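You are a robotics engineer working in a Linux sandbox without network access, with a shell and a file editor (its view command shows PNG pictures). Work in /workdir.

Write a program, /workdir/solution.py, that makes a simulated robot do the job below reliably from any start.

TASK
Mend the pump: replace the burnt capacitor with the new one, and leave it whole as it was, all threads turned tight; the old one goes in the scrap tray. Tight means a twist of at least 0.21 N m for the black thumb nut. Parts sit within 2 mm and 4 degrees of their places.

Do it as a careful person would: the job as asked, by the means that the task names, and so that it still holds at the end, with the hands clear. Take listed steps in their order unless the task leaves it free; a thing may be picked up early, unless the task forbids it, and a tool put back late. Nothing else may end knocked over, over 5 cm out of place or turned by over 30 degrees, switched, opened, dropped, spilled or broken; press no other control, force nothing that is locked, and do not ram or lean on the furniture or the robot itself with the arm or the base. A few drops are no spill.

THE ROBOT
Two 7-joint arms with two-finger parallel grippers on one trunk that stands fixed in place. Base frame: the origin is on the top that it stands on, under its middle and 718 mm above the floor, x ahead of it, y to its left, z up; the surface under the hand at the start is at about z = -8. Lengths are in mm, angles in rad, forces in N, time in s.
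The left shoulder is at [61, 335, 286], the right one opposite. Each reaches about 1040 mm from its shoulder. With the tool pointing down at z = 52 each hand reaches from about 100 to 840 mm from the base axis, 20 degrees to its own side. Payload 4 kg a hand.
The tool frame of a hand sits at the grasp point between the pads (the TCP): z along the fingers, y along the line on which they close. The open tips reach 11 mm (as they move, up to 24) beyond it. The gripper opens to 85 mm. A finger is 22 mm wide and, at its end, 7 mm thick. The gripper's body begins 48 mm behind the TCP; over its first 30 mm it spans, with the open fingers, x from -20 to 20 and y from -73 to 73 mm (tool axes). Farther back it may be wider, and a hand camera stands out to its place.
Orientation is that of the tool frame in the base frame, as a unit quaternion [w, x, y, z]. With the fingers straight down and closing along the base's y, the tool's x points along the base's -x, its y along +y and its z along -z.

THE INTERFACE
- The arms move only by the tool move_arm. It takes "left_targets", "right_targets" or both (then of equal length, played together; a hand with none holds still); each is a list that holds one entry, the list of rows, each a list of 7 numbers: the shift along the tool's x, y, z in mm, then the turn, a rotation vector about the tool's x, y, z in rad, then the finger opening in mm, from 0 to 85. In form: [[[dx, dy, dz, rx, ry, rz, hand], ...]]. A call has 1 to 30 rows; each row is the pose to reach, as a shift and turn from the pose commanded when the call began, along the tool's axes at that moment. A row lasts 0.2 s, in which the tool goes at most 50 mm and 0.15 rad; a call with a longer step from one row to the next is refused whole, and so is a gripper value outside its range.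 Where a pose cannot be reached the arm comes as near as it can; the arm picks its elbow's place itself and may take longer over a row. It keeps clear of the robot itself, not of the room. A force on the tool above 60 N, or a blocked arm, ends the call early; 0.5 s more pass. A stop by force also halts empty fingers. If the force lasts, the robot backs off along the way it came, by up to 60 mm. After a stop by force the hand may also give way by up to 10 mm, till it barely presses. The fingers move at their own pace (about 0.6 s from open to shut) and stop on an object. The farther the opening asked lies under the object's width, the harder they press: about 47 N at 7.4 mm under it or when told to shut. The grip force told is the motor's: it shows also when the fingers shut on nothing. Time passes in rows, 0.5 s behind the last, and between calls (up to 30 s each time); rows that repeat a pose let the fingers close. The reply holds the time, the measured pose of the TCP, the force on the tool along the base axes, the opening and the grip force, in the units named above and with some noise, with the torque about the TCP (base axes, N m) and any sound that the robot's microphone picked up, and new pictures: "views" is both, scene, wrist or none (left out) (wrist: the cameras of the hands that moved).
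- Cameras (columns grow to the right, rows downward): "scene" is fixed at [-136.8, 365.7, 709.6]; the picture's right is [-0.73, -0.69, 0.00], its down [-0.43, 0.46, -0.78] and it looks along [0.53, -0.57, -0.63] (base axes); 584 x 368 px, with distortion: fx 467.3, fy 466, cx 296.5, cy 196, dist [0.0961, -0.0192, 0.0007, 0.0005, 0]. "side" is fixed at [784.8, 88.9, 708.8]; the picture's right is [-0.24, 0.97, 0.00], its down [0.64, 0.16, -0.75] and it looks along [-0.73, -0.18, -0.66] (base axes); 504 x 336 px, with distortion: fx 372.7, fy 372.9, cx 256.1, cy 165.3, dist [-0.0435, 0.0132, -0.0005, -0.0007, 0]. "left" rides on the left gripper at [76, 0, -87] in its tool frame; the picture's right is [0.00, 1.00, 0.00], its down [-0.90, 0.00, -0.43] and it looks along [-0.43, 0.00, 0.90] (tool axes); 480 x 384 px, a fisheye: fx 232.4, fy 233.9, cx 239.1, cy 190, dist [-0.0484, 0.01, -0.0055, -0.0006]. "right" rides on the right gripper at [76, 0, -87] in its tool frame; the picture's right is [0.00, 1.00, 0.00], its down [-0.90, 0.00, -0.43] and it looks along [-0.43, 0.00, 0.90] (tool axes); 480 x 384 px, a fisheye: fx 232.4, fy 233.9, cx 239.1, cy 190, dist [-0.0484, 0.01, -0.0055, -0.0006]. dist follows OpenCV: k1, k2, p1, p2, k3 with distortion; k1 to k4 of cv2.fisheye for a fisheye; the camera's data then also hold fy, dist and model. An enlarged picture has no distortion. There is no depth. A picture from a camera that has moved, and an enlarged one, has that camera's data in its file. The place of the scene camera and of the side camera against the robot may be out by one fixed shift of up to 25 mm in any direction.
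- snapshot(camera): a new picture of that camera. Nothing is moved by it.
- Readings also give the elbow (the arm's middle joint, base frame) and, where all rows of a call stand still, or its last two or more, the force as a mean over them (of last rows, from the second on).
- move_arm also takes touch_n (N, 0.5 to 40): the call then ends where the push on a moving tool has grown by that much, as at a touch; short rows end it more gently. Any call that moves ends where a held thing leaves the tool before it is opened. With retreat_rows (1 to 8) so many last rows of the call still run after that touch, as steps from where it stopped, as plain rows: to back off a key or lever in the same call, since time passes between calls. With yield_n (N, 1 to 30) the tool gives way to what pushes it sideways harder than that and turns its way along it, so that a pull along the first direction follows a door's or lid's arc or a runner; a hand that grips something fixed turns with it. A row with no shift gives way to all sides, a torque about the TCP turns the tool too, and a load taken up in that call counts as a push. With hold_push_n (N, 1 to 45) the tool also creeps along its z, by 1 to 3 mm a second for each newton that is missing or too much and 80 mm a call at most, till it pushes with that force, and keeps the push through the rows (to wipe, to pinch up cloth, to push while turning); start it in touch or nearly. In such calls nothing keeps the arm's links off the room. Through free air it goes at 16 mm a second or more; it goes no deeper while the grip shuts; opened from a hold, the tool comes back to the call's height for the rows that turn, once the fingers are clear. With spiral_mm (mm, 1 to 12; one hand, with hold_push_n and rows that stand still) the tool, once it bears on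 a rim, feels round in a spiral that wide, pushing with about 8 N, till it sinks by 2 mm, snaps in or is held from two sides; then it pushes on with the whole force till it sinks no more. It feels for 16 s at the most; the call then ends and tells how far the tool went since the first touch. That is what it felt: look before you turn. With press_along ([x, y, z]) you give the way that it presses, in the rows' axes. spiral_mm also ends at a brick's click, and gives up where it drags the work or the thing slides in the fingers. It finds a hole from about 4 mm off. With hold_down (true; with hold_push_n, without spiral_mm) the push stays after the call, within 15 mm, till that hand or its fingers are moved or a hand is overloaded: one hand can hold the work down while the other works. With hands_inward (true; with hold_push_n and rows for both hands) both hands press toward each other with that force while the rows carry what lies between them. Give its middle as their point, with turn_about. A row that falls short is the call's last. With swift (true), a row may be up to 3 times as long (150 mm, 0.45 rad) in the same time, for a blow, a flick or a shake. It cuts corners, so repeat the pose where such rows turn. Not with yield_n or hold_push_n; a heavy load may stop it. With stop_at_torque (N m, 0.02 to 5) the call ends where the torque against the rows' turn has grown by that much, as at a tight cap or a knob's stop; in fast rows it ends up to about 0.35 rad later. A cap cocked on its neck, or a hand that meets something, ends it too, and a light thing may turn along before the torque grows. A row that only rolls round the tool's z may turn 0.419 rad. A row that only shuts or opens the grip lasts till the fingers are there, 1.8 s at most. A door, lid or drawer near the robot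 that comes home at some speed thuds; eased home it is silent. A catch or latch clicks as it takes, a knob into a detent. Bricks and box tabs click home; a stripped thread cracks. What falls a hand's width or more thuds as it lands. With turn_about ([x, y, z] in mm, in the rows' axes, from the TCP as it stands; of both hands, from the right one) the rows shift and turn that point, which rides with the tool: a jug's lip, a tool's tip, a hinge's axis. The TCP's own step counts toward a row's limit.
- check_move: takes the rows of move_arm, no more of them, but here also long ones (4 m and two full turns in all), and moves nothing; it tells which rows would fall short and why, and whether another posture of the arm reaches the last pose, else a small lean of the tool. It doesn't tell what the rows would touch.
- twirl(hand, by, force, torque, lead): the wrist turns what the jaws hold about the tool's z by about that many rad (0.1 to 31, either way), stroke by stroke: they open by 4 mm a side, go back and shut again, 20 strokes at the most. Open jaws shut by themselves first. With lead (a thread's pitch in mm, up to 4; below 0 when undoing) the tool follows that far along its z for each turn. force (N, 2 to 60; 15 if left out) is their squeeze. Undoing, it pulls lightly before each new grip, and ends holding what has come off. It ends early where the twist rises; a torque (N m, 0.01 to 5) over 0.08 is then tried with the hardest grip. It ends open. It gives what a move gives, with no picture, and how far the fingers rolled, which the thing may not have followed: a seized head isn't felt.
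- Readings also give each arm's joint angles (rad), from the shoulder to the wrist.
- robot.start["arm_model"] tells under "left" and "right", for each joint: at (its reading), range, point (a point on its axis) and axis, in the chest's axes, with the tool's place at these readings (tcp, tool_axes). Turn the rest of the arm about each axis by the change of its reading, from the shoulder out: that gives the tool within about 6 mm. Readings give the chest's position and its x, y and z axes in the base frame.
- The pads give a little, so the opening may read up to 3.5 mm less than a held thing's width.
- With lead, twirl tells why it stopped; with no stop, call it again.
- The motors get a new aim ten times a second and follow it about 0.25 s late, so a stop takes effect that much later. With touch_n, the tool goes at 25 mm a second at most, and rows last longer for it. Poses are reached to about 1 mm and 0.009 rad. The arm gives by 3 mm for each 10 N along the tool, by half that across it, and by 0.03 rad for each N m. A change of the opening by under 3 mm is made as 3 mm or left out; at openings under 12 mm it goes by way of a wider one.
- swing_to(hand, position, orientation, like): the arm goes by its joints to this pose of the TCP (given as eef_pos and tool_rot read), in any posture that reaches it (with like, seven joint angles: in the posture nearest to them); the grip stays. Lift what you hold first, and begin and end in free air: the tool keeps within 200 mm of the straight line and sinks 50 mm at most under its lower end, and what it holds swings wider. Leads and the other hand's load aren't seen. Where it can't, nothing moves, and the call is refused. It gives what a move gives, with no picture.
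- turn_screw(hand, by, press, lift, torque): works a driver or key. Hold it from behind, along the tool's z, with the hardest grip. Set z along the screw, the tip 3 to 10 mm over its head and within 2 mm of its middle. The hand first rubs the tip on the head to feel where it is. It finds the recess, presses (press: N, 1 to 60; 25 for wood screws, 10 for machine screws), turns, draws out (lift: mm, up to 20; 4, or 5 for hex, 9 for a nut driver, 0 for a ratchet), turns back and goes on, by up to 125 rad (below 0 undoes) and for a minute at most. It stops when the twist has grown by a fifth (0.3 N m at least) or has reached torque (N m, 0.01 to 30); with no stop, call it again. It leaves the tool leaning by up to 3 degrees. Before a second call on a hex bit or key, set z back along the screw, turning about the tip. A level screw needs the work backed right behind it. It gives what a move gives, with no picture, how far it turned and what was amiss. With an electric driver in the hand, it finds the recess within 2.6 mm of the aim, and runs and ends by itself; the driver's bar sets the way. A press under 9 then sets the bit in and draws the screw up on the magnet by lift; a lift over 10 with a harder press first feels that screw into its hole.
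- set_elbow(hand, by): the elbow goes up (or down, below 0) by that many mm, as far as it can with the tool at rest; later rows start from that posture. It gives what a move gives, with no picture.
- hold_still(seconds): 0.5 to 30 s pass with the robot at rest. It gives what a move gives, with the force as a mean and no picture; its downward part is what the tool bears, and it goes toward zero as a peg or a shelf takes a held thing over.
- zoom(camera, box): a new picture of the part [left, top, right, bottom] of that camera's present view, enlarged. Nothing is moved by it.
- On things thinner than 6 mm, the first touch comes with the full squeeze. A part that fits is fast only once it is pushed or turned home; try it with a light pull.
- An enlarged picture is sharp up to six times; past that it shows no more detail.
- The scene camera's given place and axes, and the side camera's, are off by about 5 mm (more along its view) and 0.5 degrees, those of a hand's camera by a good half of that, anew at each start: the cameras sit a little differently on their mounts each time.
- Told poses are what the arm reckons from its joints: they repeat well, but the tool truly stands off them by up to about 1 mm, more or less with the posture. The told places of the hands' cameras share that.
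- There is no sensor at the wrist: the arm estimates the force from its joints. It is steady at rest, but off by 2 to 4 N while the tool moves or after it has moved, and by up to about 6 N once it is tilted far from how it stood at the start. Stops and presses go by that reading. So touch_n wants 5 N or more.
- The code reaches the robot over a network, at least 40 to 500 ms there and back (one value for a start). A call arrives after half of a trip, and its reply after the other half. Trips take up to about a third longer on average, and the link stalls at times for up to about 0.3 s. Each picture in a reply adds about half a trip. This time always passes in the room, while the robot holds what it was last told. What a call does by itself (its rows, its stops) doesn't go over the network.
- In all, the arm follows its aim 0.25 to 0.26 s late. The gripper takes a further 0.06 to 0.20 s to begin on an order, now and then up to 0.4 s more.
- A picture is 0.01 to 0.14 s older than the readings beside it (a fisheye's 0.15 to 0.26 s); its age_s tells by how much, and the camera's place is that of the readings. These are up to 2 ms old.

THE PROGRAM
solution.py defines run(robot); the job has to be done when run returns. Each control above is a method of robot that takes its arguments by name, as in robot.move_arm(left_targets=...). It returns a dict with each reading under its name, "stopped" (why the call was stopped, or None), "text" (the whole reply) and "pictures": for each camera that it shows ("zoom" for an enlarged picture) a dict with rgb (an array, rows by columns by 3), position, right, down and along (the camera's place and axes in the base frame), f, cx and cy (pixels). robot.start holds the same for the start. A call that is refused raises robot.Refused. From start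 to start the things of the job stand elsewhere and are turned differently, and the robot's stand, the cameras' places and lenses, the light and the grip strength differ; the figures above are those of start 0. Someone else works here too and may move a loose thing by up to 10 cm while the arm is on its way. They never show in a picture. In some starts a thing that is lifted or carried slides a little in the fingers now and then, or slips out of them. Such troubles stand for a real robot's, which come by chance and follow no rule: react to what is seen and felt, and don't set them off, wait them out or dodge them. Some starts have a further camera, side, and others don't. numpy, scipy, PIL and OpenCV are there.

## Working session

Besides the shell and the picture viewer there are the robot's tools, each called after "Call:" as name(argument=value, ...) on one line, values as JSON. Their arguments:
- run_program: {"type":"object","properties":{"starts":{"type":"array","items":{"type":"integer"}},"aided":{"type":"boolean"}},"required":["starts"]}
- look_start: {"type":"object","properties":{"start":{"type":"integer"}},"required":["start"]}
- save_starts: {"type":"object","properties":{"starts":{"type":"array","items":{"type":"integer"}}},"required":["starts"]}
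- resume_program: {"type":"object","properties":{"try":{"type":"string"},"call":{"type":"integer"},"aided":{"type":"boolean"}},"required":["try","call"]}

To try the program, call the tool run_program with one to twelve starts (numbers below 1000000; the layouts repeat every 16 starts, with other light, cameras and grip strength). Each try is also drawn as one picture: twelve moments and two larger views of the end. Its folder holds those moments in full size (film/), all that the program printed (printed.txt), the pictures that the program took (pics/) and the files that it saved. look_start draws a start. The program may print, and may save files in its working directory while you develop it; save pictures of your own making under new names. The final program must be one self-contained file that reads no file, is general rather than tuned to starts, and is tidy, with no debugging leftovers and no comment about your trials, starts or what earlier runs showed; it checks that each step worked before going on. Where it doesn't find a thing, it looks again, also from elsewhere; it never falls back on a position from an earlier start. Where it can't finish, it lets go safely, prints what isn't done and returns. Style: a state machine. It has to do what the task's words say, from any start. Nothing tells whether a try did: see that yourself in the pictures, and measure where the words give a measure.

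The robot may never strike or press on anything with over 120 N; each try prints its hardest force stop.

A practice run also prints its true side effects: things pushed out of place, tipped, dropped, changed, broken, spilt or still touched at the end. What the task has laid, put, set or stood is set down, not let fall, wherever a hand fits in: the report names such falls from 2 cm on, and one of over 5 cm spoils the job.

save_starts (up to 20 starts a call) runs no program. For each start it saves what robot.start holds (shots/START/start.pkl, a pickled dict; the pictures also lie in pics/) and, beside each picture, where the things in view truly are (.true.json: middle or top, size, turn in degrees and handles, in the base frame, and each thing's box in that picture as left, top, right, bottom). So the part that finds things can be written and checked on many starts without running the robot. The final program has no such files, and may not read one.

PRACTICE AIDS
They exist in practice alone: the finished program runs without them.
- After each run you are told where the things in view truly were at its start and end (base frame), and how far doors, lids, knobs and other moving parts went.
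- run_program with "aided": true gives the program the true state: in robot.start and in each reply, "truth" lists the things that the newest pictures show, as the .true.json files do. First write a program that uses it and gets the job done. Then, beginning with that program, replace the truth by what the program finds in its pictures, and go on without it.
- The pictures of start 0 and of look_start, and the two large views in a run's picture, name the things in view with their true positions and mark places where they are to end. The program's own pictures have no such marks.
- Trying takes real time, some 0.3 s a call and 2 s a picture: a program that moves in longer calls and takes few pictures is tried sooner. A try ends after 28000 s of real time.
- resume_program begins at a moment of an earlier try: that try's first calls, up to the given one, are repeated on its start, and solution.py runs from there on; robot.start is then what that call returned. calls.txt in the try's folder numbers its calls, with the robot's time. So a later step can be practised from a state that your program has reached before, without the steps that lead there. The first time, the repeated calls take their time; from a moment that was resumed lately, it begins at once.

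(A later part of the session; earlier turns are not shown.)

```bash
cd /workdir && cat src/70_bench.py
```

```text
# ---------------------------------------------------------------- finding, taking and putting things

ROLLS = np.arange(12) * math.pi / 6
CANS = ("old", "new")
PLAIN, PLAIN_BLADES = 0.45, 0.35        # how much of a thing's edges has to be found


def lying(middle, yaw):
    """The pose of a capacitor that lies with its middle there."""
    return frame(middle, heading(yaw), Z) @ shift(z=-LOOKS["new"].middle[2])


class Bench:
    """Knows where the things are, and how the hands look at them, take them and put them down."""

    def __init__(self, robot):
        self.rig = Rig(robot)
        self.main, self.helper = self.rig.arms
        self.size = 1.0
        self.places, self.fitted = {}, {"nut", "cover", "old"}
        self.views, self.misses = [arm.eye.first for arm in self.rig.arms], []

    # -- where things are

    @property
    def socket(self):
        return self.places["pump"] @ pose(SOCKET * self.size)

    @property
    def deck(self):
        """The middle of the pump's flat top, which is the cover's or the board."""
        return apply(self.places["pump"], BOARD * self.size * (1, 1, "cover" not in self.fitted))

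    @property
    def tray_floor(self):
        return self.places["tray"] @ shift(z=3)

    def middle(self, name, T=None):
        T = self.places[name] if T is None else T
        return apply(T, look_of(name, T).middle * self.size)

    def note(self, name, T):
        self.places[name] = T
        self.rig.solids[name] = solids_of(name, T, 1.0 if name in ("tray", "block", "leaflet") else self.size)

    def note_pump(self, T):
        for name in ("pump", "stud", *self.fitted):
            self.note(name, self.socket if name in CANS else T)

    def note_seen(self, name, T):
        if name == "pump" or name in self.fitted:
            self.note_pump(T)
        else:
            self.note(name, T)

    def note_fall(self, name, T):
        """Notes a thing that left the hand at T as lying on the table below."""
        foot = np.array([*T[:2, 3], self.rig.table])
        if name in self.fitted:
            self.note_pump(self.places["pump"])
        elif name in CANS:
            self.note(name, lying(foot + CAN_RADIUS * self.size * Z, 0))
        else:
            self.note(name, upright(foot + COVER_HEIGHT * self.size * (name == "cover") * Z, bearing(T[:3, 0])))

    # -- looking

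    def rests(self, arm):
        return arm.ranked([downward(arm.berth, yaw) for yaw in ROLLS], 85)

    def rest(self, arm):
        """Takes the arm out of the other's way."""
        rests = self.rests(arm)
        if gap(arm.pose, rests[0])[0] > 30:
            arm.travel(rests)

    def stances(self, point, heights, ahead=0.0):
        """Tool poses from which the camera sees the point, and what each costs."""
        poses, costs = [], []
        for yaw, height in itertools.product(ROLLS, heights):
            for lean in (0 * X, 0.35 * X, -0.35 * X, 0.35 * Y, -0.35 * Y, 0.7 * X, -0.7 * X, 0.7 * Y, -0.7 * Y):
                poses.append(downward(point, yaw) @ spin(lean) @ shift(x=-ahead, z=-height))
                costs.append(20 * np.linalg.norm(lean) + 0.08 * (height - heights[0]))
        poses = np.array(poses)
        sights = (poses @ self.main.eye.mount)[:, :3, 3] - point
        marks = point + sights[:, None] * np.linspace(0.25, 1, 10)[:, None]
        free = np.min([self.rig.distance(marks, (*CANS, "nut", "stud"))] + [s.distance(marks) for s in MAST], (0, 2))
        return poses, costs + 2 * np.clip(20 - free, 0, 35)

    def face(self, arm, point, heights=(70, 130, 200), ahead=15.0):
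        """Brings the hand to where its camera sees the point."""
        poses, costs = self.stances(point, heights, ahead)
        self.rest(arm.other)
        arm.travel(arm.ranked(poses, 85, costs, back=0), None if arm.holds else 85)

    def peer(self, arm, point, T, ahead, height):
        """The same for a hand that is to stay turned as in T; the point comes to lie ahead of the fingers."""
        poses = [pose(point, T[:3, :3]) @ shift(x=-ahead, z=-height - more) for more in (0, 40, 80)]
        self.rest(arm.other)
        try:
            arm.travel(arm.ranked(poses, arm.width, np.array([0, 8, 16]), back=0))
        except Barred:
            self.face(arm, point, (height, height + 60), ahead)

    def looker(self, point):
        """The hand that is best placed to look at the point."""
        poses, costs = self.stances(point, (70, 130, 200))
        return max(self.rig.arms, key=lambda arm: (arm.rate(poses, 85) - costs).max())

    def fit(self, name, views, T, spread, slack, pivot=None):
        return EdgeFit(name, views, T, self.size, spread, pivot).best(slack)

    def sightings(self, name, views, height=None):
        """Poses that the thing may have, by the oblongs in the views that nothing known hides; the likeliest first."""
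        look, height = LOOKS[name], self.middle(name)[2] if height is None else height
        ignore = self.rig.solids if height > self.rig.table + 100 else (name, "tray", "block", "nut", *CANS)
        votes = []
        for view in views:
            own = patches(view, look, height, self.size)
            rays = np.linspace(own * (1, 1, 0) + height * Z, view.pose[:3, 3], 40)
            votes.append(own[self.rig.distance(rays, ignore).min(0) > -6])
        found = []
        for T, weight in candidates(votes, height, 0.35 * look.radius):
            misses = sum(name == what and np.linalg.norm(T[:3, 3] - lead) < 20 for what, lead in self.misses)
            yaw = bearing(T[:3, 0]) + math.pi * (T[:3, 0] @ self.places.get(name, T)[:3, 0] < 0)
            if weight > 1.5 and -10 < self.rig.trunk_distance(T[None, :3, 3]) < 700:
                T = frame(T[:3, 3], heading(yaw), Z) if look.lies else upright(T[:3, 3], yaw)
                found.append((weight * 0.5 ** misses, T @ pose(-look.middle * self.size)))
        return [T for _, T in sorted(found, key=lambda sighting: -sighting[0])]

    def fit_nut(self, view, T, sway):
        """Fits a loose nut that is tilted as in T, give or take the sway, with either face turned to the camera."""
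        near, far = (self.fit("nut", [view], end, [6, 6, 2 + 10 * sway, sway, sway, 0.2], 10, pose(T[:3, 3]))
                     for end in view.nearest_first(T, reversed_nut(T, self.size)))
        return near if shows_collar(view, near[0], self.size) and near[1] > far[1] - 0.12 else far

    def recognise_nut(self, view, T, foot):
        """If it has fallen, it may lean on something or stand on its edge."""
        for sway, plain in ((0.01, PLAIN), (0.2, PLAIN + 0.05)):
            nut, found = self.fit_nut(view, T, sway)
            if found > plain:
                return nut
        poses = [frame(foot + NUT_WIDTH / 2 * self.size * Z, heading(yaw), Z) @ spin(NUT_FLAT * Z) @ shift(z=-10)
                 for yaw in np.arange(24) * math.pi / 12]
        fits = [EdgeFit("nut", [view], T, self.size, [6, 6, 1, 0.01, 0.01, 0.1], pose(foot)) for T in poses]
        nut, found = self.fit_nut(view, max(fits, key=lambda fit: fit.settle(np.zeros(6), 12)).best(12)[0], 0.1)
        return nut if found > PLAIN + 0.1 else None

    def right_way_round(self, view, can):
        """A capacitor's blades show plainly at its near end, unless something stands in front; at the far end, less."""
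        ends = view.nearest_first(can, reversed_can(can, self.size))
        if self.rig.distance(np.linspace(apply(ends[0], -BLADE_LENGTH * Z), view.pose[:3, 3], 50), CANS).min() < 0:
            return can
        near, far = (fit_blades([view], end, self.size)[1] for end in ends)
        return ends[0 if 2 * near - far > 0.48 else 1]

    def recognise_cover(self, view, T, foot):
        """If it has fallen, it may lean on something or lie on any of its faces."""
        if tipped(T):
            yaw = bearing(T[:3, np.abs(T[2, :3]).argmin()])
            poses = [upright(foot, yaw + more) @ cover_with(face, self.size) for more in (0, math.pi / 2) for face in (X, Y, Z)]
            spread, centre = [6, 6, 1, 0.01, 0.01, 0.1], pose(self.middle("cover", T))
            cover, found = max((self.fit("cover", [view], each, spread, 10, centre) for each in poses), key=lambda fit: fit[1])
        else:
            cover = level_cover(view, T[2, 3], self.size, 1.5)
            if cover is not None or "cover" in self.fitted:
                return cover
            cover, found = T, 0
        if found < PLAIN + 0.1:
            cover, found = self.fit("cover", [view], cover, [6, 6, 6, 0.1, 0.1, 0.1], 10)
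        return right_way_up(view, cover, self.size) if found > PLAIN and is_grey(view, cover, self.size) else None

    def recognise(self, name, view, T):
        """The true pose of a thing that the view is to show near T, or None if it does not."""
        middle = self.middle(name, T)
        foot = np.r_[middle[:2], self.deck[2] if middle[2] > self.deck[2] - 10 else self.rig.table]
        if name == "cover":
            return self.recognise_cover(view, T, foot)
        if name == "pump":
            T, found = self.fit("board" if self.fitted else "socket", [view], T, [6, 6, 0.3, 1e-4, 1e-4, 0.06], 8)
        elif name == "nut":
            return self.recognise_nut(view, T, foot)
        elif name in CANS:
            T = lying(foot + (CAN_RADIUS * self.size + 1) * Z, bearing(T[:3, 2]))
            for _ in range(2):
                T, found = self.fit(name, [view], frame(T[:3, 3], T[:3, 2], Z), [3, 6, 6, 0.2, 0.12, 1e-4], 10)
            T = self.right_way_round(view, T)
        else:
            return next((seen for seen in self.sightings(name, [view]) if gap(seen, T)[0] < 130), None)
        return T if found > PLAIN else None

    def see(self, arm, name):
        """Notes just where the thing is, looking from where the hand is."""
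        T = self.places[name]
        T = self.recognise(name, arm.eye.zoom(self.middle(name), look_of(name, T).radius), T)
        if T is None:
            raise Missing(name)
        self.note_seen(name, T)

    def see_cover(self, arm, T):
        """Looks at the cover with the hand turned as in T."""
        self.peer(arm, self.middle("cover"), T, 35 if arm.holds else 18, 75)
        self.see(arm, "cover")

    def see_board(self, arm, T):
        """The same for the open pump."""
        self.peer(arm, self.middle("pump"), T, 35, 135)
        self.see(arm, "pump")

    def leads(self, name, views):
        """The likeliest sightings of a thing; a loose one may lie on the table or on top of the pump."""
        if name == "pump" or name in self.fitted:
            return self.sightings(name, views)[:3]
        found = []
        for look in (look for look in LOOKS if look.startswith(name)):
            low, high = (self.sightings(look, views, floor + LOOKS[look].height * self.size)
                         for floor in (self.rig.table, self.deck[2]))
            found += [T for T in high if np.linalg.norm(T[:2, 3] - self.deck[:2]) < 60][:1] + low[:3]
        return found

    def search(self, name):
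        """Looks for the thing in ever wider rings round where it was, and more closely at what may be it."""
        if name == "pump" or name in self.fitted:
            name = "cover" if "cover" in self.fitted else "pump"
        last, views, tried = self.middle(name), [], []
        for spot in (last, *(last + ring(80, n=4)), self.deck, *(last + ring(180, n=7)), None):
            if spot is None:
                views += self.views
            else:
                with contextlib.suppress(Barred):
                    arm = self.looker(spot)
                    self.face(arm, spot, (160, 240, 320), 40)
                    views.append(arm.eye.zoom(spot, 100 if name == "nut" else 140))
            for T in self.leads(name, views) if views else ():
                point = self.middle(name, T)
                if all(np.linalg.norm(point - lead) > 15 for lead in tried):
                    tried.append(point)
                    with contextlib.suppress(Barred):
                        arm = self.looker(point)
                        self.face(arm, point)
                        T = self.recognise(name, arm.eye.zoom(point, look_of(name, T).radius + 5), T)
                        if T is not None:
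                            return self.note_seen(name, T)
        raise Missing(name)

    # -- taking and putting

    def hold(self, arm, name, grasp):
        arm.holds, arm.grasp, arm.held_width = name, grasp, arm.width
        arm.load = balls_of(name, grasp, self.size)
        self.rig.solids.pop(name, None)

    def reach(self, arm, T, opening, back=50.0):
        """The open hand goes to the pose; it feels its way over the last stretch."""
        arm.travel(T @ shift(z=-back), opening, within=0.7)
        if arm.meets(T) and gap(arm.pose, T)[0] > 6:
            raise Trouble(f"the {arm.name} hand met something on its way in")

    def take(self, arm, name, width, squeeze=85.0):
        """Shuts the hand on the thing, which has to be about that wide."""
        arm.grip(width - squeeze)
        if not (arm.squeezes and abs(arm.width - width) < 4.5):
            raise Trouble(f"the {arm.name} hand has no proper hold of the {name}")
        self.hold(arm, name, inverse(arm.pose) @ self.places[name])

    def check_grasp(self, arm, views=()):
        """Looks how the load sits in the hand, also in the given views of it; tells whether it was plain to see."""
        roll, radius = {"nut": (0.2, 30), "cover": (0.02, 60)}.get(arm.holds, (0.05 * abs(arm.grasp[0, 2]) + 1e-4, 45))
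        views = [arm.eye.zoom(apply(arm.pose, arm.load[:, :3].mean(0)), radius).within(arm.pose), *views]

        def fit(grasp, slide):
            return self.fit(arm.holds, views, grasp, [slide, 1.5, slide, 0.04, 0.04 * slide, roll], 7, np.eye(4))

        grasp, found = fit(arm.grasp, 3)
        swings = [shift(z=8) @ spin(angle * Y) @ shift(z=-8) for angle in (-0.5, -0.17, 0.17, 0.5)]
        others = [fit(move @ arm.grasp, 4) for move in (*swings, pose(-12 * arm.pose[2, :3]))]
        slid, plainer = fit(max(others, key=lambda result: result[1] * (gap(result[0], arm.grasp)[0] < 25))[0], 2)
        if plainer > found + 0.03:
            grasp, found = slid, plainer
        if found > PLAIN - 0.05:
            self.hold(arm, arm.holds, grasp)
        return found > PLAIN - 0.05

    def check_slide(self, arm):
        """The same for a grasp that is known well: the look counts only if it shows that the load has slid."""
        known = arm.grasp
        self.check_grasp(arm)
        distance, angle = gap(known, arm.grasp)
        if distance < 1.5 and angle < 0.04:
            self.hold(arm, arm.holds, known)

    def let_go(self, arm, spread=12.0):
        """Opens the hand and notes where its load stays."""
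        self.note(arm.holds, arm.pose @ arm.grasp)
        arm.holds, arm.load = None, ()
        arm.grip(arm.width + spread)

    def free_spots(self, arm, near, count=80):
        """The free places on the table that suit the arm best, and what each costs."""
        spots = np.array([(*(near[:2] + offset), self.rig.table)
                          for offset in np.mgrid[-390:391:30, -390:391:30].reshape(2, -1).T])
        spots = spots[self.rig.inland(spots) > -10]
        room = np.minimum(self.rig.distance(spots + 15 * Z), self.rig.trunk_distance(spots + 50 * Z))
        costs = 0.04 * np.linalg.norm(spots - near, axis=1) + 0.3 * np.clip(90 - room, 0, None) + self.rig.brink(spots)
        costs += 0.2 * np.clip(190 - self.rig.distance(spots, set(self.rig.solids) - {"new"}), 0, None)
        costs -= arm.rate([downward(spot + 40 * Z, 0) for spot in spots], 0, self.rig.solids, 0).clip(-25)
        best = np.argsort(costs)[:count]
        return spots[best], costs[best]

    def upside(self, arm):
        """The roll that turns a lying capacitor's held side up."""
        return inverse(frame((0, 0, 0), Z, -arm.grasp[2, :3]))

    def lower(self, arm, poses, leeway=8.0):
        """Sets the load down where the first of the tool poses with a free way puts it, and lets go once it stands."""
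        T = shift(z=-45) @ arm.travel(shift(z=45) @ poses)
        if arm.meets(shift(z=leeway) @ T):
            raise Trouble(f"something is in the way of the {arm.holds}")
        if not arm.feel(shift(z=-leeway - 2) @ T):
            raise Trouble(f"the {arm.holds} finds nothing to stand on")
        self.let_go(arm)
        arm.rise(50)

    def stands(self, arm):
        """Poses of the load, on a floor at the origin, in which it can be let go; and what each costs."""
        uprightness = -arm.grasp[2, 2]
        if arm.holds in CANS and uprightness > 0.7:
            return leaning_cans(self.size)
        if arm.holds in CANS:
            T = lying(CAN_RADIUS * self.size * Z, 0) @ self.upside(arm)
        elif arm.holds == "cover":
            T = cover_with(next(face for face in (Z, X, -X, Y, -Y, -Z) if face @ arm.grasp[2, :3] < -0.55), self.size)
        elif -0.9 < uprightness < 0.4:
            T = frame(NUT_WIDTH / 2 * self.size * Z, X, Z) @ self.upside(arm)
        else:
            T = np.eye(4) if uprightness > 0 else reversed_nut(np.eye(4), self.size)
        return np.array([spin(yaw * Z) @ T for yaw in ROLLS]), np.zeros(len(ROLLS))

    def park(self, arm, leeway=8.0):
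        """Sets the load down on a free spot near the pump; the nut or a tipped cover with room for its best grasp."""
        (spots, spot_costs), (stands, costs) = self.free_spots(arm, self.places["pump"][:3, 3]), self.stands(arm)
        spots, costs = np.array([pose(spot) for spot in spots])[:, None], np.add.outer(spot_costs, costs).ravel()
        if arm.holds == "nut" or (arm.holds == "cover" and tipped(stands[0])):
            choice, opening = (loose_nut_grasps, 42) if arm.holds == "nut" else (tipped_cover_grasps, 80)
            grasps = [poses[costs.argmin()] for poses, costs in (choice(T, self.size) for T in stands)]
            costs -= self.main.rate(spots @ grasps, opening, ("table",)).clip(-100) / 2
        poses = arm.ranked(spots @ stands @ inverse(arm.grasp), arm.width + 25, costs, ("table",), other=True)
        self.lower(arm, poses[::3], leeway)

    def back_off(self, arm):
        """Draws the hand out from among the things, a loaded one upward, and then away from the robot."""
        if not arm.holds and arm.squeezes:
            arm.grip(arm.width + 12)
        for _ in range(4):
            if arm.gaps(arm.joints, arm.width)[0] < 15:
                arm.play(line(arm.aim, shift(z=25) @ arm.aim if arm.holds else arm.aim @ shift(z=-25), 5))
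        for _ in range(3):
            poses = [pose(20 * way) @ arm.aim for way in (0 * X, X, -X, Y, -Y, Z)]
            best = arm.clearance(arm.chain.solve(poses, arm.joints)[0], arm.width).clip(None, 10).round().argmax()
            if best:
                arm.play(line(arm.aim, poses[best], 5))
```

```bash
cd /workdir && cat src/45_parts.py src/55_find.py src/75_grasps.py; cat off.py
```

```text
# ---------------------------------------------------------------- the parts, in mm at size 1

# The frames of the pump, the cover and the nut coincide when all is assembled: the origin lies where the stud
# leaves the cover, and x points at the pump's brass end. A capacitor's origin lies between its blades, x goes
# from one blade to the other and z points at its top.
PUMP_HEIGHT, STUD_HEIGHT = 183.0, 9.0
COVER_LENGTH, COVER_WIDTH, COVER_HEIGHT, COVER_MIDDLE = 94.6, 56.2, 63.0, -23.6
COVER_SIDES = np.array([COVER_LENGTH, COVER_WIDTH, COVER_HEIGHT])
COVER_CENTRE = np.array([COVER_MIDDLE, 0, -COVER_HEIGHT / 2])
NUT_HEIGHT, NUT_WIDTH, NUT_BORE = 16.6, 28.5, 6.2
NUT_TEETH = 14.8, 13.3, 11.6                         # outer and inner radius, height
NUT_COLLAR = 7.6, 4.1                                # outer and inner radius of the face that it stands on
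CAN_LENGTH, CAN_RADIUS = 48.3, 14.8
NUT_FLAT, CAN_FLAT = math.pi / 12, math.pi / 16      # the rolls at which the fingers lie flat on them
BLADE_LENGTH, BLADE_WIDTH, BLADE_GAP = 10.3, 5.8, 11.8
SOCKET, BOARD = np.array([-42.1, 0.0, -57.8]), np.array([-24.0, 0.0, -57.8])
BOARD_LENGTH, BOARD_WIDTH = 87.5, 49.2
LEAFLET_WIDTH, LEAFLET_LEAN = 402.0, math.radians(30)
SIGN = np.array([(-43.5, 11.77, 0), (-30.9, -11.23, 0), (-56.1, -11.23, 0)])

# Boxes (middle, three half sizes) and cylinders (one end, the other end, radius) that contain each thing.
CAN_SHAPE = [((0, 0, 0), (0, 0, CAN_LENGTH), CAN_RADIUS), ((0, 0, -BLADE_LENGTH), (0, 0, 0), 6)]
SHAPES = {
    "pump": [((-122, 0, -115), (78, 0, -115), 49), ((78, 0, -115), (101, 0, -115), 17),
             ((62, 0, -115), (62, 0, -55), 17), ((-2, 0, -179), (75, 54, 4)), ((-10, 0, -165), (50, 30, 18)),
             ((COVER_MIDDLE, 0, -67), (48, 28, 10))],
    "stud": [((0, 0, -57), (0, 0, STUD_HEIGHT), 3)],
    "cover": [(COVER_CENTRE, COVER_SIDES / 2)],
    "nut": [((0, 0, 0), (0, 0, NUT_HEIGHT), 15)],
    "old": CAN_SHAPE,
    "new": CAN_SHAPE,
    "tray": [((0, 0, 13), (50, 50, 13))],
    "block": [((0, 0, 4), (35, 35, 4)), ((0, 0, 0), (0, 0, 21), 16)],
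    "leaflet": [((0, 80, 150), (222, 80, 158))],
}


def solids_of(name, T, size):
    return [rod(*apply(T, np.multiply(part[:2], size)), part[2] * size) if len(part) == 3
            else Solid(T @ pose(np.multiply(part[0], size)), *np.multiply(part[1], size)) for part in SHAPES[name]]


def balls_of(name, T, size):
    """Balls (x, y, z, radius) that fill the thing."""
    grid = (np.mgrid[-72:25:12, -18:19:12, -55:50:8].reshape(3, -1).T if name == "cover"
            else np.outer(np.arange(-9, 48, 4), Z)) * size
    depth = -np.min([solid.distance(grid) for solid in solids_of(name, np.eye(4), size)], axis=0)
    keep = (depth > 4) & (depth < 16)
    return np.c_[apply(T, grid[keep]), depth[keep]]


def can_points(size):
    """The capacitor's body, from the rim of its foot to the rim of its top."""
    return size * np.vstack([ring(CAN_RADIUS - 0.8), ring(CAN_RADIUS, 1.0), ring(CAN_RADIUS, CAN_LENGTH - 1.8),
                             ring(CAN_RADIUS - 1.35, CAN_LENGTH)])


def reversed_can(T, size):
    return T @ shift(z=CAN_LENGTH * size) @ spin(math.pi * X)


def reversed_nut(T, size):
    return T @ shift(z=NUT_HEIGHT * size) @ spin(math.pi * X)


def tipped(T):
    return T[2, 2] < 0.7


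def cover_with(face, size):
    """The pose of a cover that stands on a floor at the origin with that face up."""
    return shift(z=np.abs(face) @ COVER_SIDES / 2 * size) @ inverse(frame(COVER_CENTRE * size, face, np.roll(face, 1)))


def blade_points(size):
    return [size * np.vstack([oblong(x * X + z * Z, 0.9, BLADE_WIDTH) for z in (0, -BLADE_LENGTH)])
            for x in (-BLADE_GAP / 2, BLADE_GAP / 2)]


def cover_points(size):
    """The cover with its rounded corners, the sign on it and the hole for the stud."""
    top = (oblong(COVER_MIDDLE * X, COVER_LENGTH - 6, COVER_WIDTH - 6)[:, None] + ring(3, n=16)).reshape(-1, 3)
    return [size * np.r_[top, top - COVER_HEIGHT * Z], size * SIGN, size * ring(4.1)]


def slot_points(size):
    """The brass rims of the two slots in the board."""
    return [size * oblong(SOCKET + x * X, 4.5, 9.6) for x in (-BLADE_GAP / 2, BLADE_GAP / 2)]


# ---------------------------------------------------------------- searching wide pictures

# What each thing shows from above: the quality by which a patch of it stands out; that patch's middle, its height
# over the floor, its length and width, and how much of that oblong it fills; the radius of a close look; and
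# whether the thing's z axis then lies level.
Look = collections.namedtuple("Look", "quality middle height length width fill radius lies", defaults=[False])
LOOKS = {
    "cover": Look(yellowness, SIGN.mean(0), COVER_HEIGHT, 23, 20, 0.55, 50),
    "cover on its side": Look(whiteness, COVER_CENTRE, COVER_WIDTH, COVER_LENGTH, COVER_HEIGHT, 0.84, 75, True),
    "cover on its end": Look(whiteness, COVER_CENTRE, COVER_LENGTH, COVER_HEIGHT, COVER_WIDTH, 0.84, 75, True),
    "pump": Look(whiteness, BOARD, PUMP_HEIGHT + BOARD[2], BOARD_LENGTH, BOARD_WIDTH, 0.84, 60),
    "nut": Look(darkness, NUT_HEIGHT * Z, NUT_HEIGHT, NUT_BORE, NUT_BORE, 0.84, 30),
    "nut on edge": Look(sharpness, 12 * Z, 12, 36, 28, 0.8, 30),
    "new": Look(whiteness, 23 * Z, CAN_RADIUS, 52, 30, 0.84, 45, True),
    "old": Look(brownness, 23 * Z, CAN_RADIUS, 52, 30, 0.84, 45, True),
    "tray": Look(redness, 21 * Z, 21, 102, 92, 0.84, 130),
    "block": Look(brownness, 9 * Z, 9, 66, 66, 0.84, 60),
}


def look_of(name, T):
    return LOOKS["cover on its side" if name == "cover" and tipped(T) else name]


def patches(view, look, height, size):
    """The patches (x, y, yaw) with that look that stand out of the picture, once for each level that shows them."""
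    image, found = look.quality(view), []
    for level in np.arange(*np.percentile(image, [20, 99.99]), 0.04):
        for outline in outlines(image > level, 12):
            points = np.float32(view.at_height(outline[:, 0], height)[:, :2])
            middle, sides, angle = cv2.minAreaRect(points)
            if (np.abs(np.log(np.sort(sides) / (look.width, look.length) / size + 1e-9)).max() < 0.22
                    and abs(cv2.contourArea(points) / np.prod(sides) - look.fill) <= 0.16):
                found.append((*middle, math.radians(angle + 90 * (sides[1] > sides[0]))))
    return np.reshape(found, (-1, 3))


def candidates(votes, height, radius):
    """Groups each view's patches into poses, and tells how plain each is; those that views agree on count most."""
    weights = np.concatenate([[(np.linalg.norm(own[:, :2] - vote[:2], axis=1) < 0.8 * radius).sum() ** -0.5 for vote in own]
                              for own in votes])
    votes, found = np.vstack(votes), []
    while weights.any() and len(found) < 8:
        near = (np.linalg.norm(votes[:, None, :2] - votes[:, :2], axis=-1) < radius) * weights
        group = near[near.sum(1).argmax()]
        yaw = np.angle(np.exp(4j * votes[:, 2]) @ group) / 4
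        yaw += math.pi / 2 * (np.cos(2 * (votes[:, 2] - yaw)) @ group < 0)
        found.append((upright([*group @ votes[:, :2] / group.sum(), height], yaw), group.sum()))
        weights = weights * (group == 0)
    return found


def landmarks(views):
    """Places in space that two of the views show alike."""
    sift, seen, places = cv2.SIFT_create(contrastThreshold=0.03), [], [np.zeros((0, 3))]
    for view in views:
        keys, looks = sift.detectAndCompute(cv2.cvtColor(view.rgb, cv2.COLOR_RGB2GRAY), None)
        if len(keys) > 1:
            seen.append((view.pose[:3, 3], view.rays([key.pt for key in keys]), looks))
    for (a, a_rays, a_looks), (b, b_rays, b_looks) in itertools.combinations(seen, 2):
        pairs = [(m.queryIdx, m.trainIdx) for m, n in cv2.BFMatcher().knnMatch(a_looks, b_looks, k=2)
                 if m.distance < 0.85 * n.distance]
        i, k = np.reshape(pairs, (-1, 2)).astype(int).T
        u, v = a_rays[i], b_rays[k]
        normal = np.cross(u, v)
        square = (normal ** 2).sum(1) + 1e-9
        s, t = ((np.cross(b - a, w) * normal).sum(1) / square for w in (v, u))
        p, q = a + s[:, None] * u, b + t[:, None] * v
        places.append((p + q)[(square > 0.02) & (np.minimum(s, t) > 120) & (np.linalg.norm(p - q, axis=1) < 9)] / 2)
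    return np.vstack(places)


def find_leaflet(points, table, pump):
    """The pose of the middle of the leaflet's foot (z runs up its face) if enough of the points lie on it, or None.

    It leans back and faces the pump."""
    points = points[np.unique(points // 12, axis=0, return_index=True)[1]]
    most, leaflet = 12, None
    for yaw in np.radians(np.arange(0, 360, 2)) if len(points) else ():
        T = upright((*pump[:2], table), yaw)
        along, depth, height = apply(inverse(T), points).T
        foot = depth - height * math.tan(LEAFLET_LEAN)
        near = (np.abs(foot[:, None] - foot) < 9) & (np.abs(along[:, None] - along) < 0.7 * LEAFLET_WIDTH)
        near &= (foot > 50) & (np.abs(along) < LEAFLET_WIDTH)
        group = near[near.sum(1).argmax()]
        if group.sum() > most:
            middle = np.percentile(along[group], [2, 98]).mean()
            most, leaflet = group.sum(), T @ shift(middle, foot[group].mean()) @ spin(-LEAFLET_LEAN * X)
    return leaflet


# ---------------------------------------------------------------- how the hands hold things

NUT_GRIP, COVER_GRIP, CAN_GRIP = 13.5, 28.0, 18.0     # how far the finger tips reach down each thing
LEANS = (0, 0.2, -0.2, 0.35, -0.35)                  # about the line on which the fingers close


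def from_above(T, size, top, grip, width, rolls, leans, offsets=(0,)):
    """Tool poses that take a thing by its top, which is a point in its own frame; and what each costs."""
    ways = np.array(list(itertools.product(rolls, leans, offsets)))
    poses = [T @ downward((top - grip * Z) * size + (offset, 0, 2 * abs(lean)), roll) @ spin(lean * Y)
             @ shift(z=-finger_reach(width * size)) for roll, lean, offset in ways]
    return np.array(poses), np.abs(ways) @ (0, 40, 1.5) + 3 * (ways[:, 0] != rolls[0])


def nut_grasps(T, size):
    return from_above(T, size, NUT_HEIGHT * Z, NUT_GRIP, NUT_WIDTH, ROLLS, (0,))[0]


def loose_nut_grasps(T, size):
    """Tool poses that pick the nut up, and what each costs.

    If it does not stand upright, the hand is to lean so far that it can set the nut down a quarter turn farther over."""
    sides = [T[:3, :3] @ heading(roll) for roll in ROLLS + NUT_FLAT] if abs(T[2, 2]) > 0.7 else [T[:3, 2]]
    foot = apply(T, NUT_HEIGHT / 2 * size * Z) - (NUT_GRIP - NUT_HEIGHT / 2) * size * Z
    poses, costs = [], []
    ways = (0, 1), (0.2, 1), (0.2, -1), (0.4, 1), (0.4, -1), (0.72, 1), (0.85, -1)
    for (lean, camera), side in itertools.product(ways, sides):
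        tips = frame(foot + math.sin(lean) * (10 * Z - 5 * side), -Z, camera * side) @ spin(-camera * lean * Y)
        poses.append(tips @ shift(z=-finger_reach(NUT_WIDTH * size)))
        costs.append(60 * (lean < 0.7 if tipped(T) else lean > 0))
    return np.array(poses), np.array(costs)


def cover_grasps(T, size):
    leans, offsets = (*LEANS, 0.7, -0.7), (0, 18, -18, 34, -34)
    return from_above(T, size, COVER_MIDDLE * X, COVER_GRIP, COVER_WIDTH, (math.pi, 0), leans, offsets)


def cover_span(T):
    """How wide the cover at T is between fingers that come from above."""
    return COVER_HEIGHT if abs(T[2, 1]) > 0.7 else COVER_WIDTH


def tipped_cover_grasps(T, size):
    """Tool poses that pick up a cover that has fallen over, and what each costs.

    The hand is to lean so far that it can set the cover on an end, or from there upright."""
    up = np.abs(T[2, :3]).argmax()
    ahead = T[:3, 0 if up else 2]
    box, top = frame(apply(T, COVER_CENTRE * size), T[:3, up] * T[2, up], ahead), COVER_SIDES[up] / 2 * Z
    poses, costs = from_above(box, size, top, COVER_GRIP, cover_span(T), (math.pi, 0), (*LEANS, 0.78, -0.78), (0, 12, -12))
    leans = -poses[:, :3, 2] @ ahead
    return poses, costs + 100 * ((np.abs(leans) if up else leans) < 0.6)


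def top_grasps(T, size):
    return from_above(T, size, CAN_LENGTH * Z, CAN_GRIP, 2 * CAN_RADIUS, (math.pi, 0), LEANS)


def lying_grasps(can, size, way):
    """Tool poses that take a lying capacitor, what each costs, and how wide it is between the fingers.

    The ways: "foot" is across it near the blades with the camera on their side, so that the other hand can take
    it by its top; "across" is anywhere across it; "ends" is from the blades' tips to its top."""
    axis, radius = can[:3, 2], CAN_RADIUS * size
    width, least_depth = ((CAN_LENGTH + BLADE_LENGTH) * size, 7) if way == "ends" else (2 * radius, 3)
    if way == "foot":
        ways = [(12, -axis, lean) for lean in (0, 0.2, 0.45, 0.7)]
    else:
        places, side = ((12, 24, 36), axis) if way == "across" else ([(CAN_LENGTH - BLADE_LENGTH) / 2], np.cross(axis, Z))
        ways = itertools.product(places, (side, -side), np.linspace(-1, 1, 11 if way == "across" else 25))
    tips = oblong(finger_reach(width) * Z, 22, width + 26)
    poses, costs = [], []
    for place, camera_side, lean in ways:
        for tilt in (0,) if way == "ends" else (0, -0.2, 0.2, -0.35, 0.35):
            for depth in range(11, least_depth - 1, -2):
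                T = (frame(apply(can, place * size * Z), -Z, camera_side) @ spin(tilt * X) @ spin(-lean * Y)
                     @ shift(z=depth - finger_reach(width)))
                if apply(T, tips)[:, 2].min() > can[2, 3] - radius + 2:
                    poses.append(T)
                    costs.append(10 * abs(lean - 0.1) + 20 * abs(tilt) + 0.8 * (11 - depth))
    return np.array(poses), np.array(costs), width


def tips_on(point, T):
    """The tool pose, turned as T is, at which the shut finger tips rest on the point."""
    corners = oblong(finger_reach(0) * Z, 22, 14) @ T[:3, :3].T
    return pose(point - corners[corners[:, 2] < corners[:, 2].min() + 1].mean(0), T[:3, :3])


def presses(pump, size):
    """Tool poses at which shut finger tips hover 5 mm over the board, and what each costs.

    The nearer to the socket they press, the better they keep the pump from tipping."""
    poses, costs = [], []
    for spot in ((-6, 17), (-6, -17), (6, 16), (6, -16), (14, 0), (15, 12), (15, -12)):
        for azimuth, lean, roll in itertools.product(np.arange(-5, 6) * math.pi / 8, (0.6, 0.8, 1.0, 1.2), ROLLS[::3]):
            T = frame((0, 0, 0), -math.cos(lean) * Z - math.sin(lean) * heading(azimuth), Z) @ spin(roll * Z)
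            poses.append(pump @ tips_on(size * np.array([*spot, BOARD[2]]) + 5 * Z, T))
            costs.append(0.25 * spot[0] + 0.2 * abs(spot[1]))
    return np.array(poses), np.array(costs)


def leaning_cans(size):
    """Poses of a capacitor whose foot is on the floor, so that it lies down across the origin; and their costs."""
    points, poses, costs = np.vstack([can_points(size), *blade_points(size)]), [], []
    for lean, toward, roll in itertools.product((0.75, 0.5, 0.25), ROLLS, (0, math.pi)):
        T = spin(toward * Z) @ shift(x=-23) @ spin(lean * Y) @ shift(z=BLADE_LENGTH) @ spin(roll * Z)
        poses.append(shift(z=-apply(T, points)[:, 2].min()) @ T)
        costs.append(10 * math.sin(toward) ** 2 - 20 * lean)
    return np.array(poses), np.array(costs)
# offline helpers: load the sources and saved views
import glob, pickle, types, sys, os
def load_src():
    g = {}
    for f in sorted(glob.glob('/workdir/src/*.py')):
        exec(compile(open(f).read(), f, 'exec'), g)
    return g
globals().update({k: v for k, v in load_src().items() if not k.startswith('__')})
np.set_printoptions(precision=2, suppress=True, linewidth=220)
class FakeEye:
    def __init__(self): self.correction = np.zeros(6)
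def load(path, eye=None):
    path = path.rsplit('.', 1)[0] if path.endswith(('.png', '.pkl')) else path
    d = pickle.load(open(path + '.pkl', 'rb'))
    v = View.__new__(View); v.__dict__.update(d)
    v.rgb = cv2.imread(path + '.png')[:, :, ::-1].copy()
    if eye is None:
        eye = FakeEye(); eye.correction = d.get('correction', np.zeros(6)).copy()
    v.eye = eye; v.path = path
    return v
def draw(v, pts, colour=(0, 255, 0), im=None, r=1):
    if im is None: im = v.rgb[:, :, ::-1].copy()
    for p in np.reshape(v.project(pts), (-1, 2)):
        if np.abs(p).max() < 5000: cv2.circle(im, (int(round(p[0] * 16)), int(round(p[1] * 16))), r * 16, colour, -1, cv2.LINE_AA, 4)
    return im
def sheet(name, ims, cols=4, size=360, labels=None):
    out = []
    for i, im in enumerate(ims):
        k = size / max(im.shape[:2]); im = cv2.resize(im, None, fx=k, fy=k, interpolation=cv2.INTER_AREA if k < 1 else cv2.INTER_CUBIC)
        if im.ndim == 2: im = cv2.cvtColor(im, cv2.COLOR_GRAY2BGR)
        if labels: cv2.putText(im, str(labels[i]), (4, 14), 0, 0.45, (0, 255, 255), 1)
        out.append(im)
    H = max(i.shape[0] for i in out); W = max(i.shape[1] for i in out)
    out = [cv2.copyMakeBorder(i, 0, H - i.shape[0], 0, W - i.shape[1], 0) for i in out]
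    while len(out) % cols: out.append(np.zeros_like(out[0]))
    cv2.imwrite(f'/workdir/view/{name}.png', np.vstack([np.hstack(out[i:i + cols]) for i in range(0, len(out), cols)]))
def bench(v):
    b = Job.__new__(Job); b.size = v.size; b.places = dict(v.places); b.misses = []; b.fitted = set(); b.views = []
    b.rig = Rig.__new__(Rig); b.rig.table = v.table; b.rig.solids = {}
    for k, T in v.places.items():
        if k not in (v.holds, v.other_holds): b.note(k, T)
    return b
```

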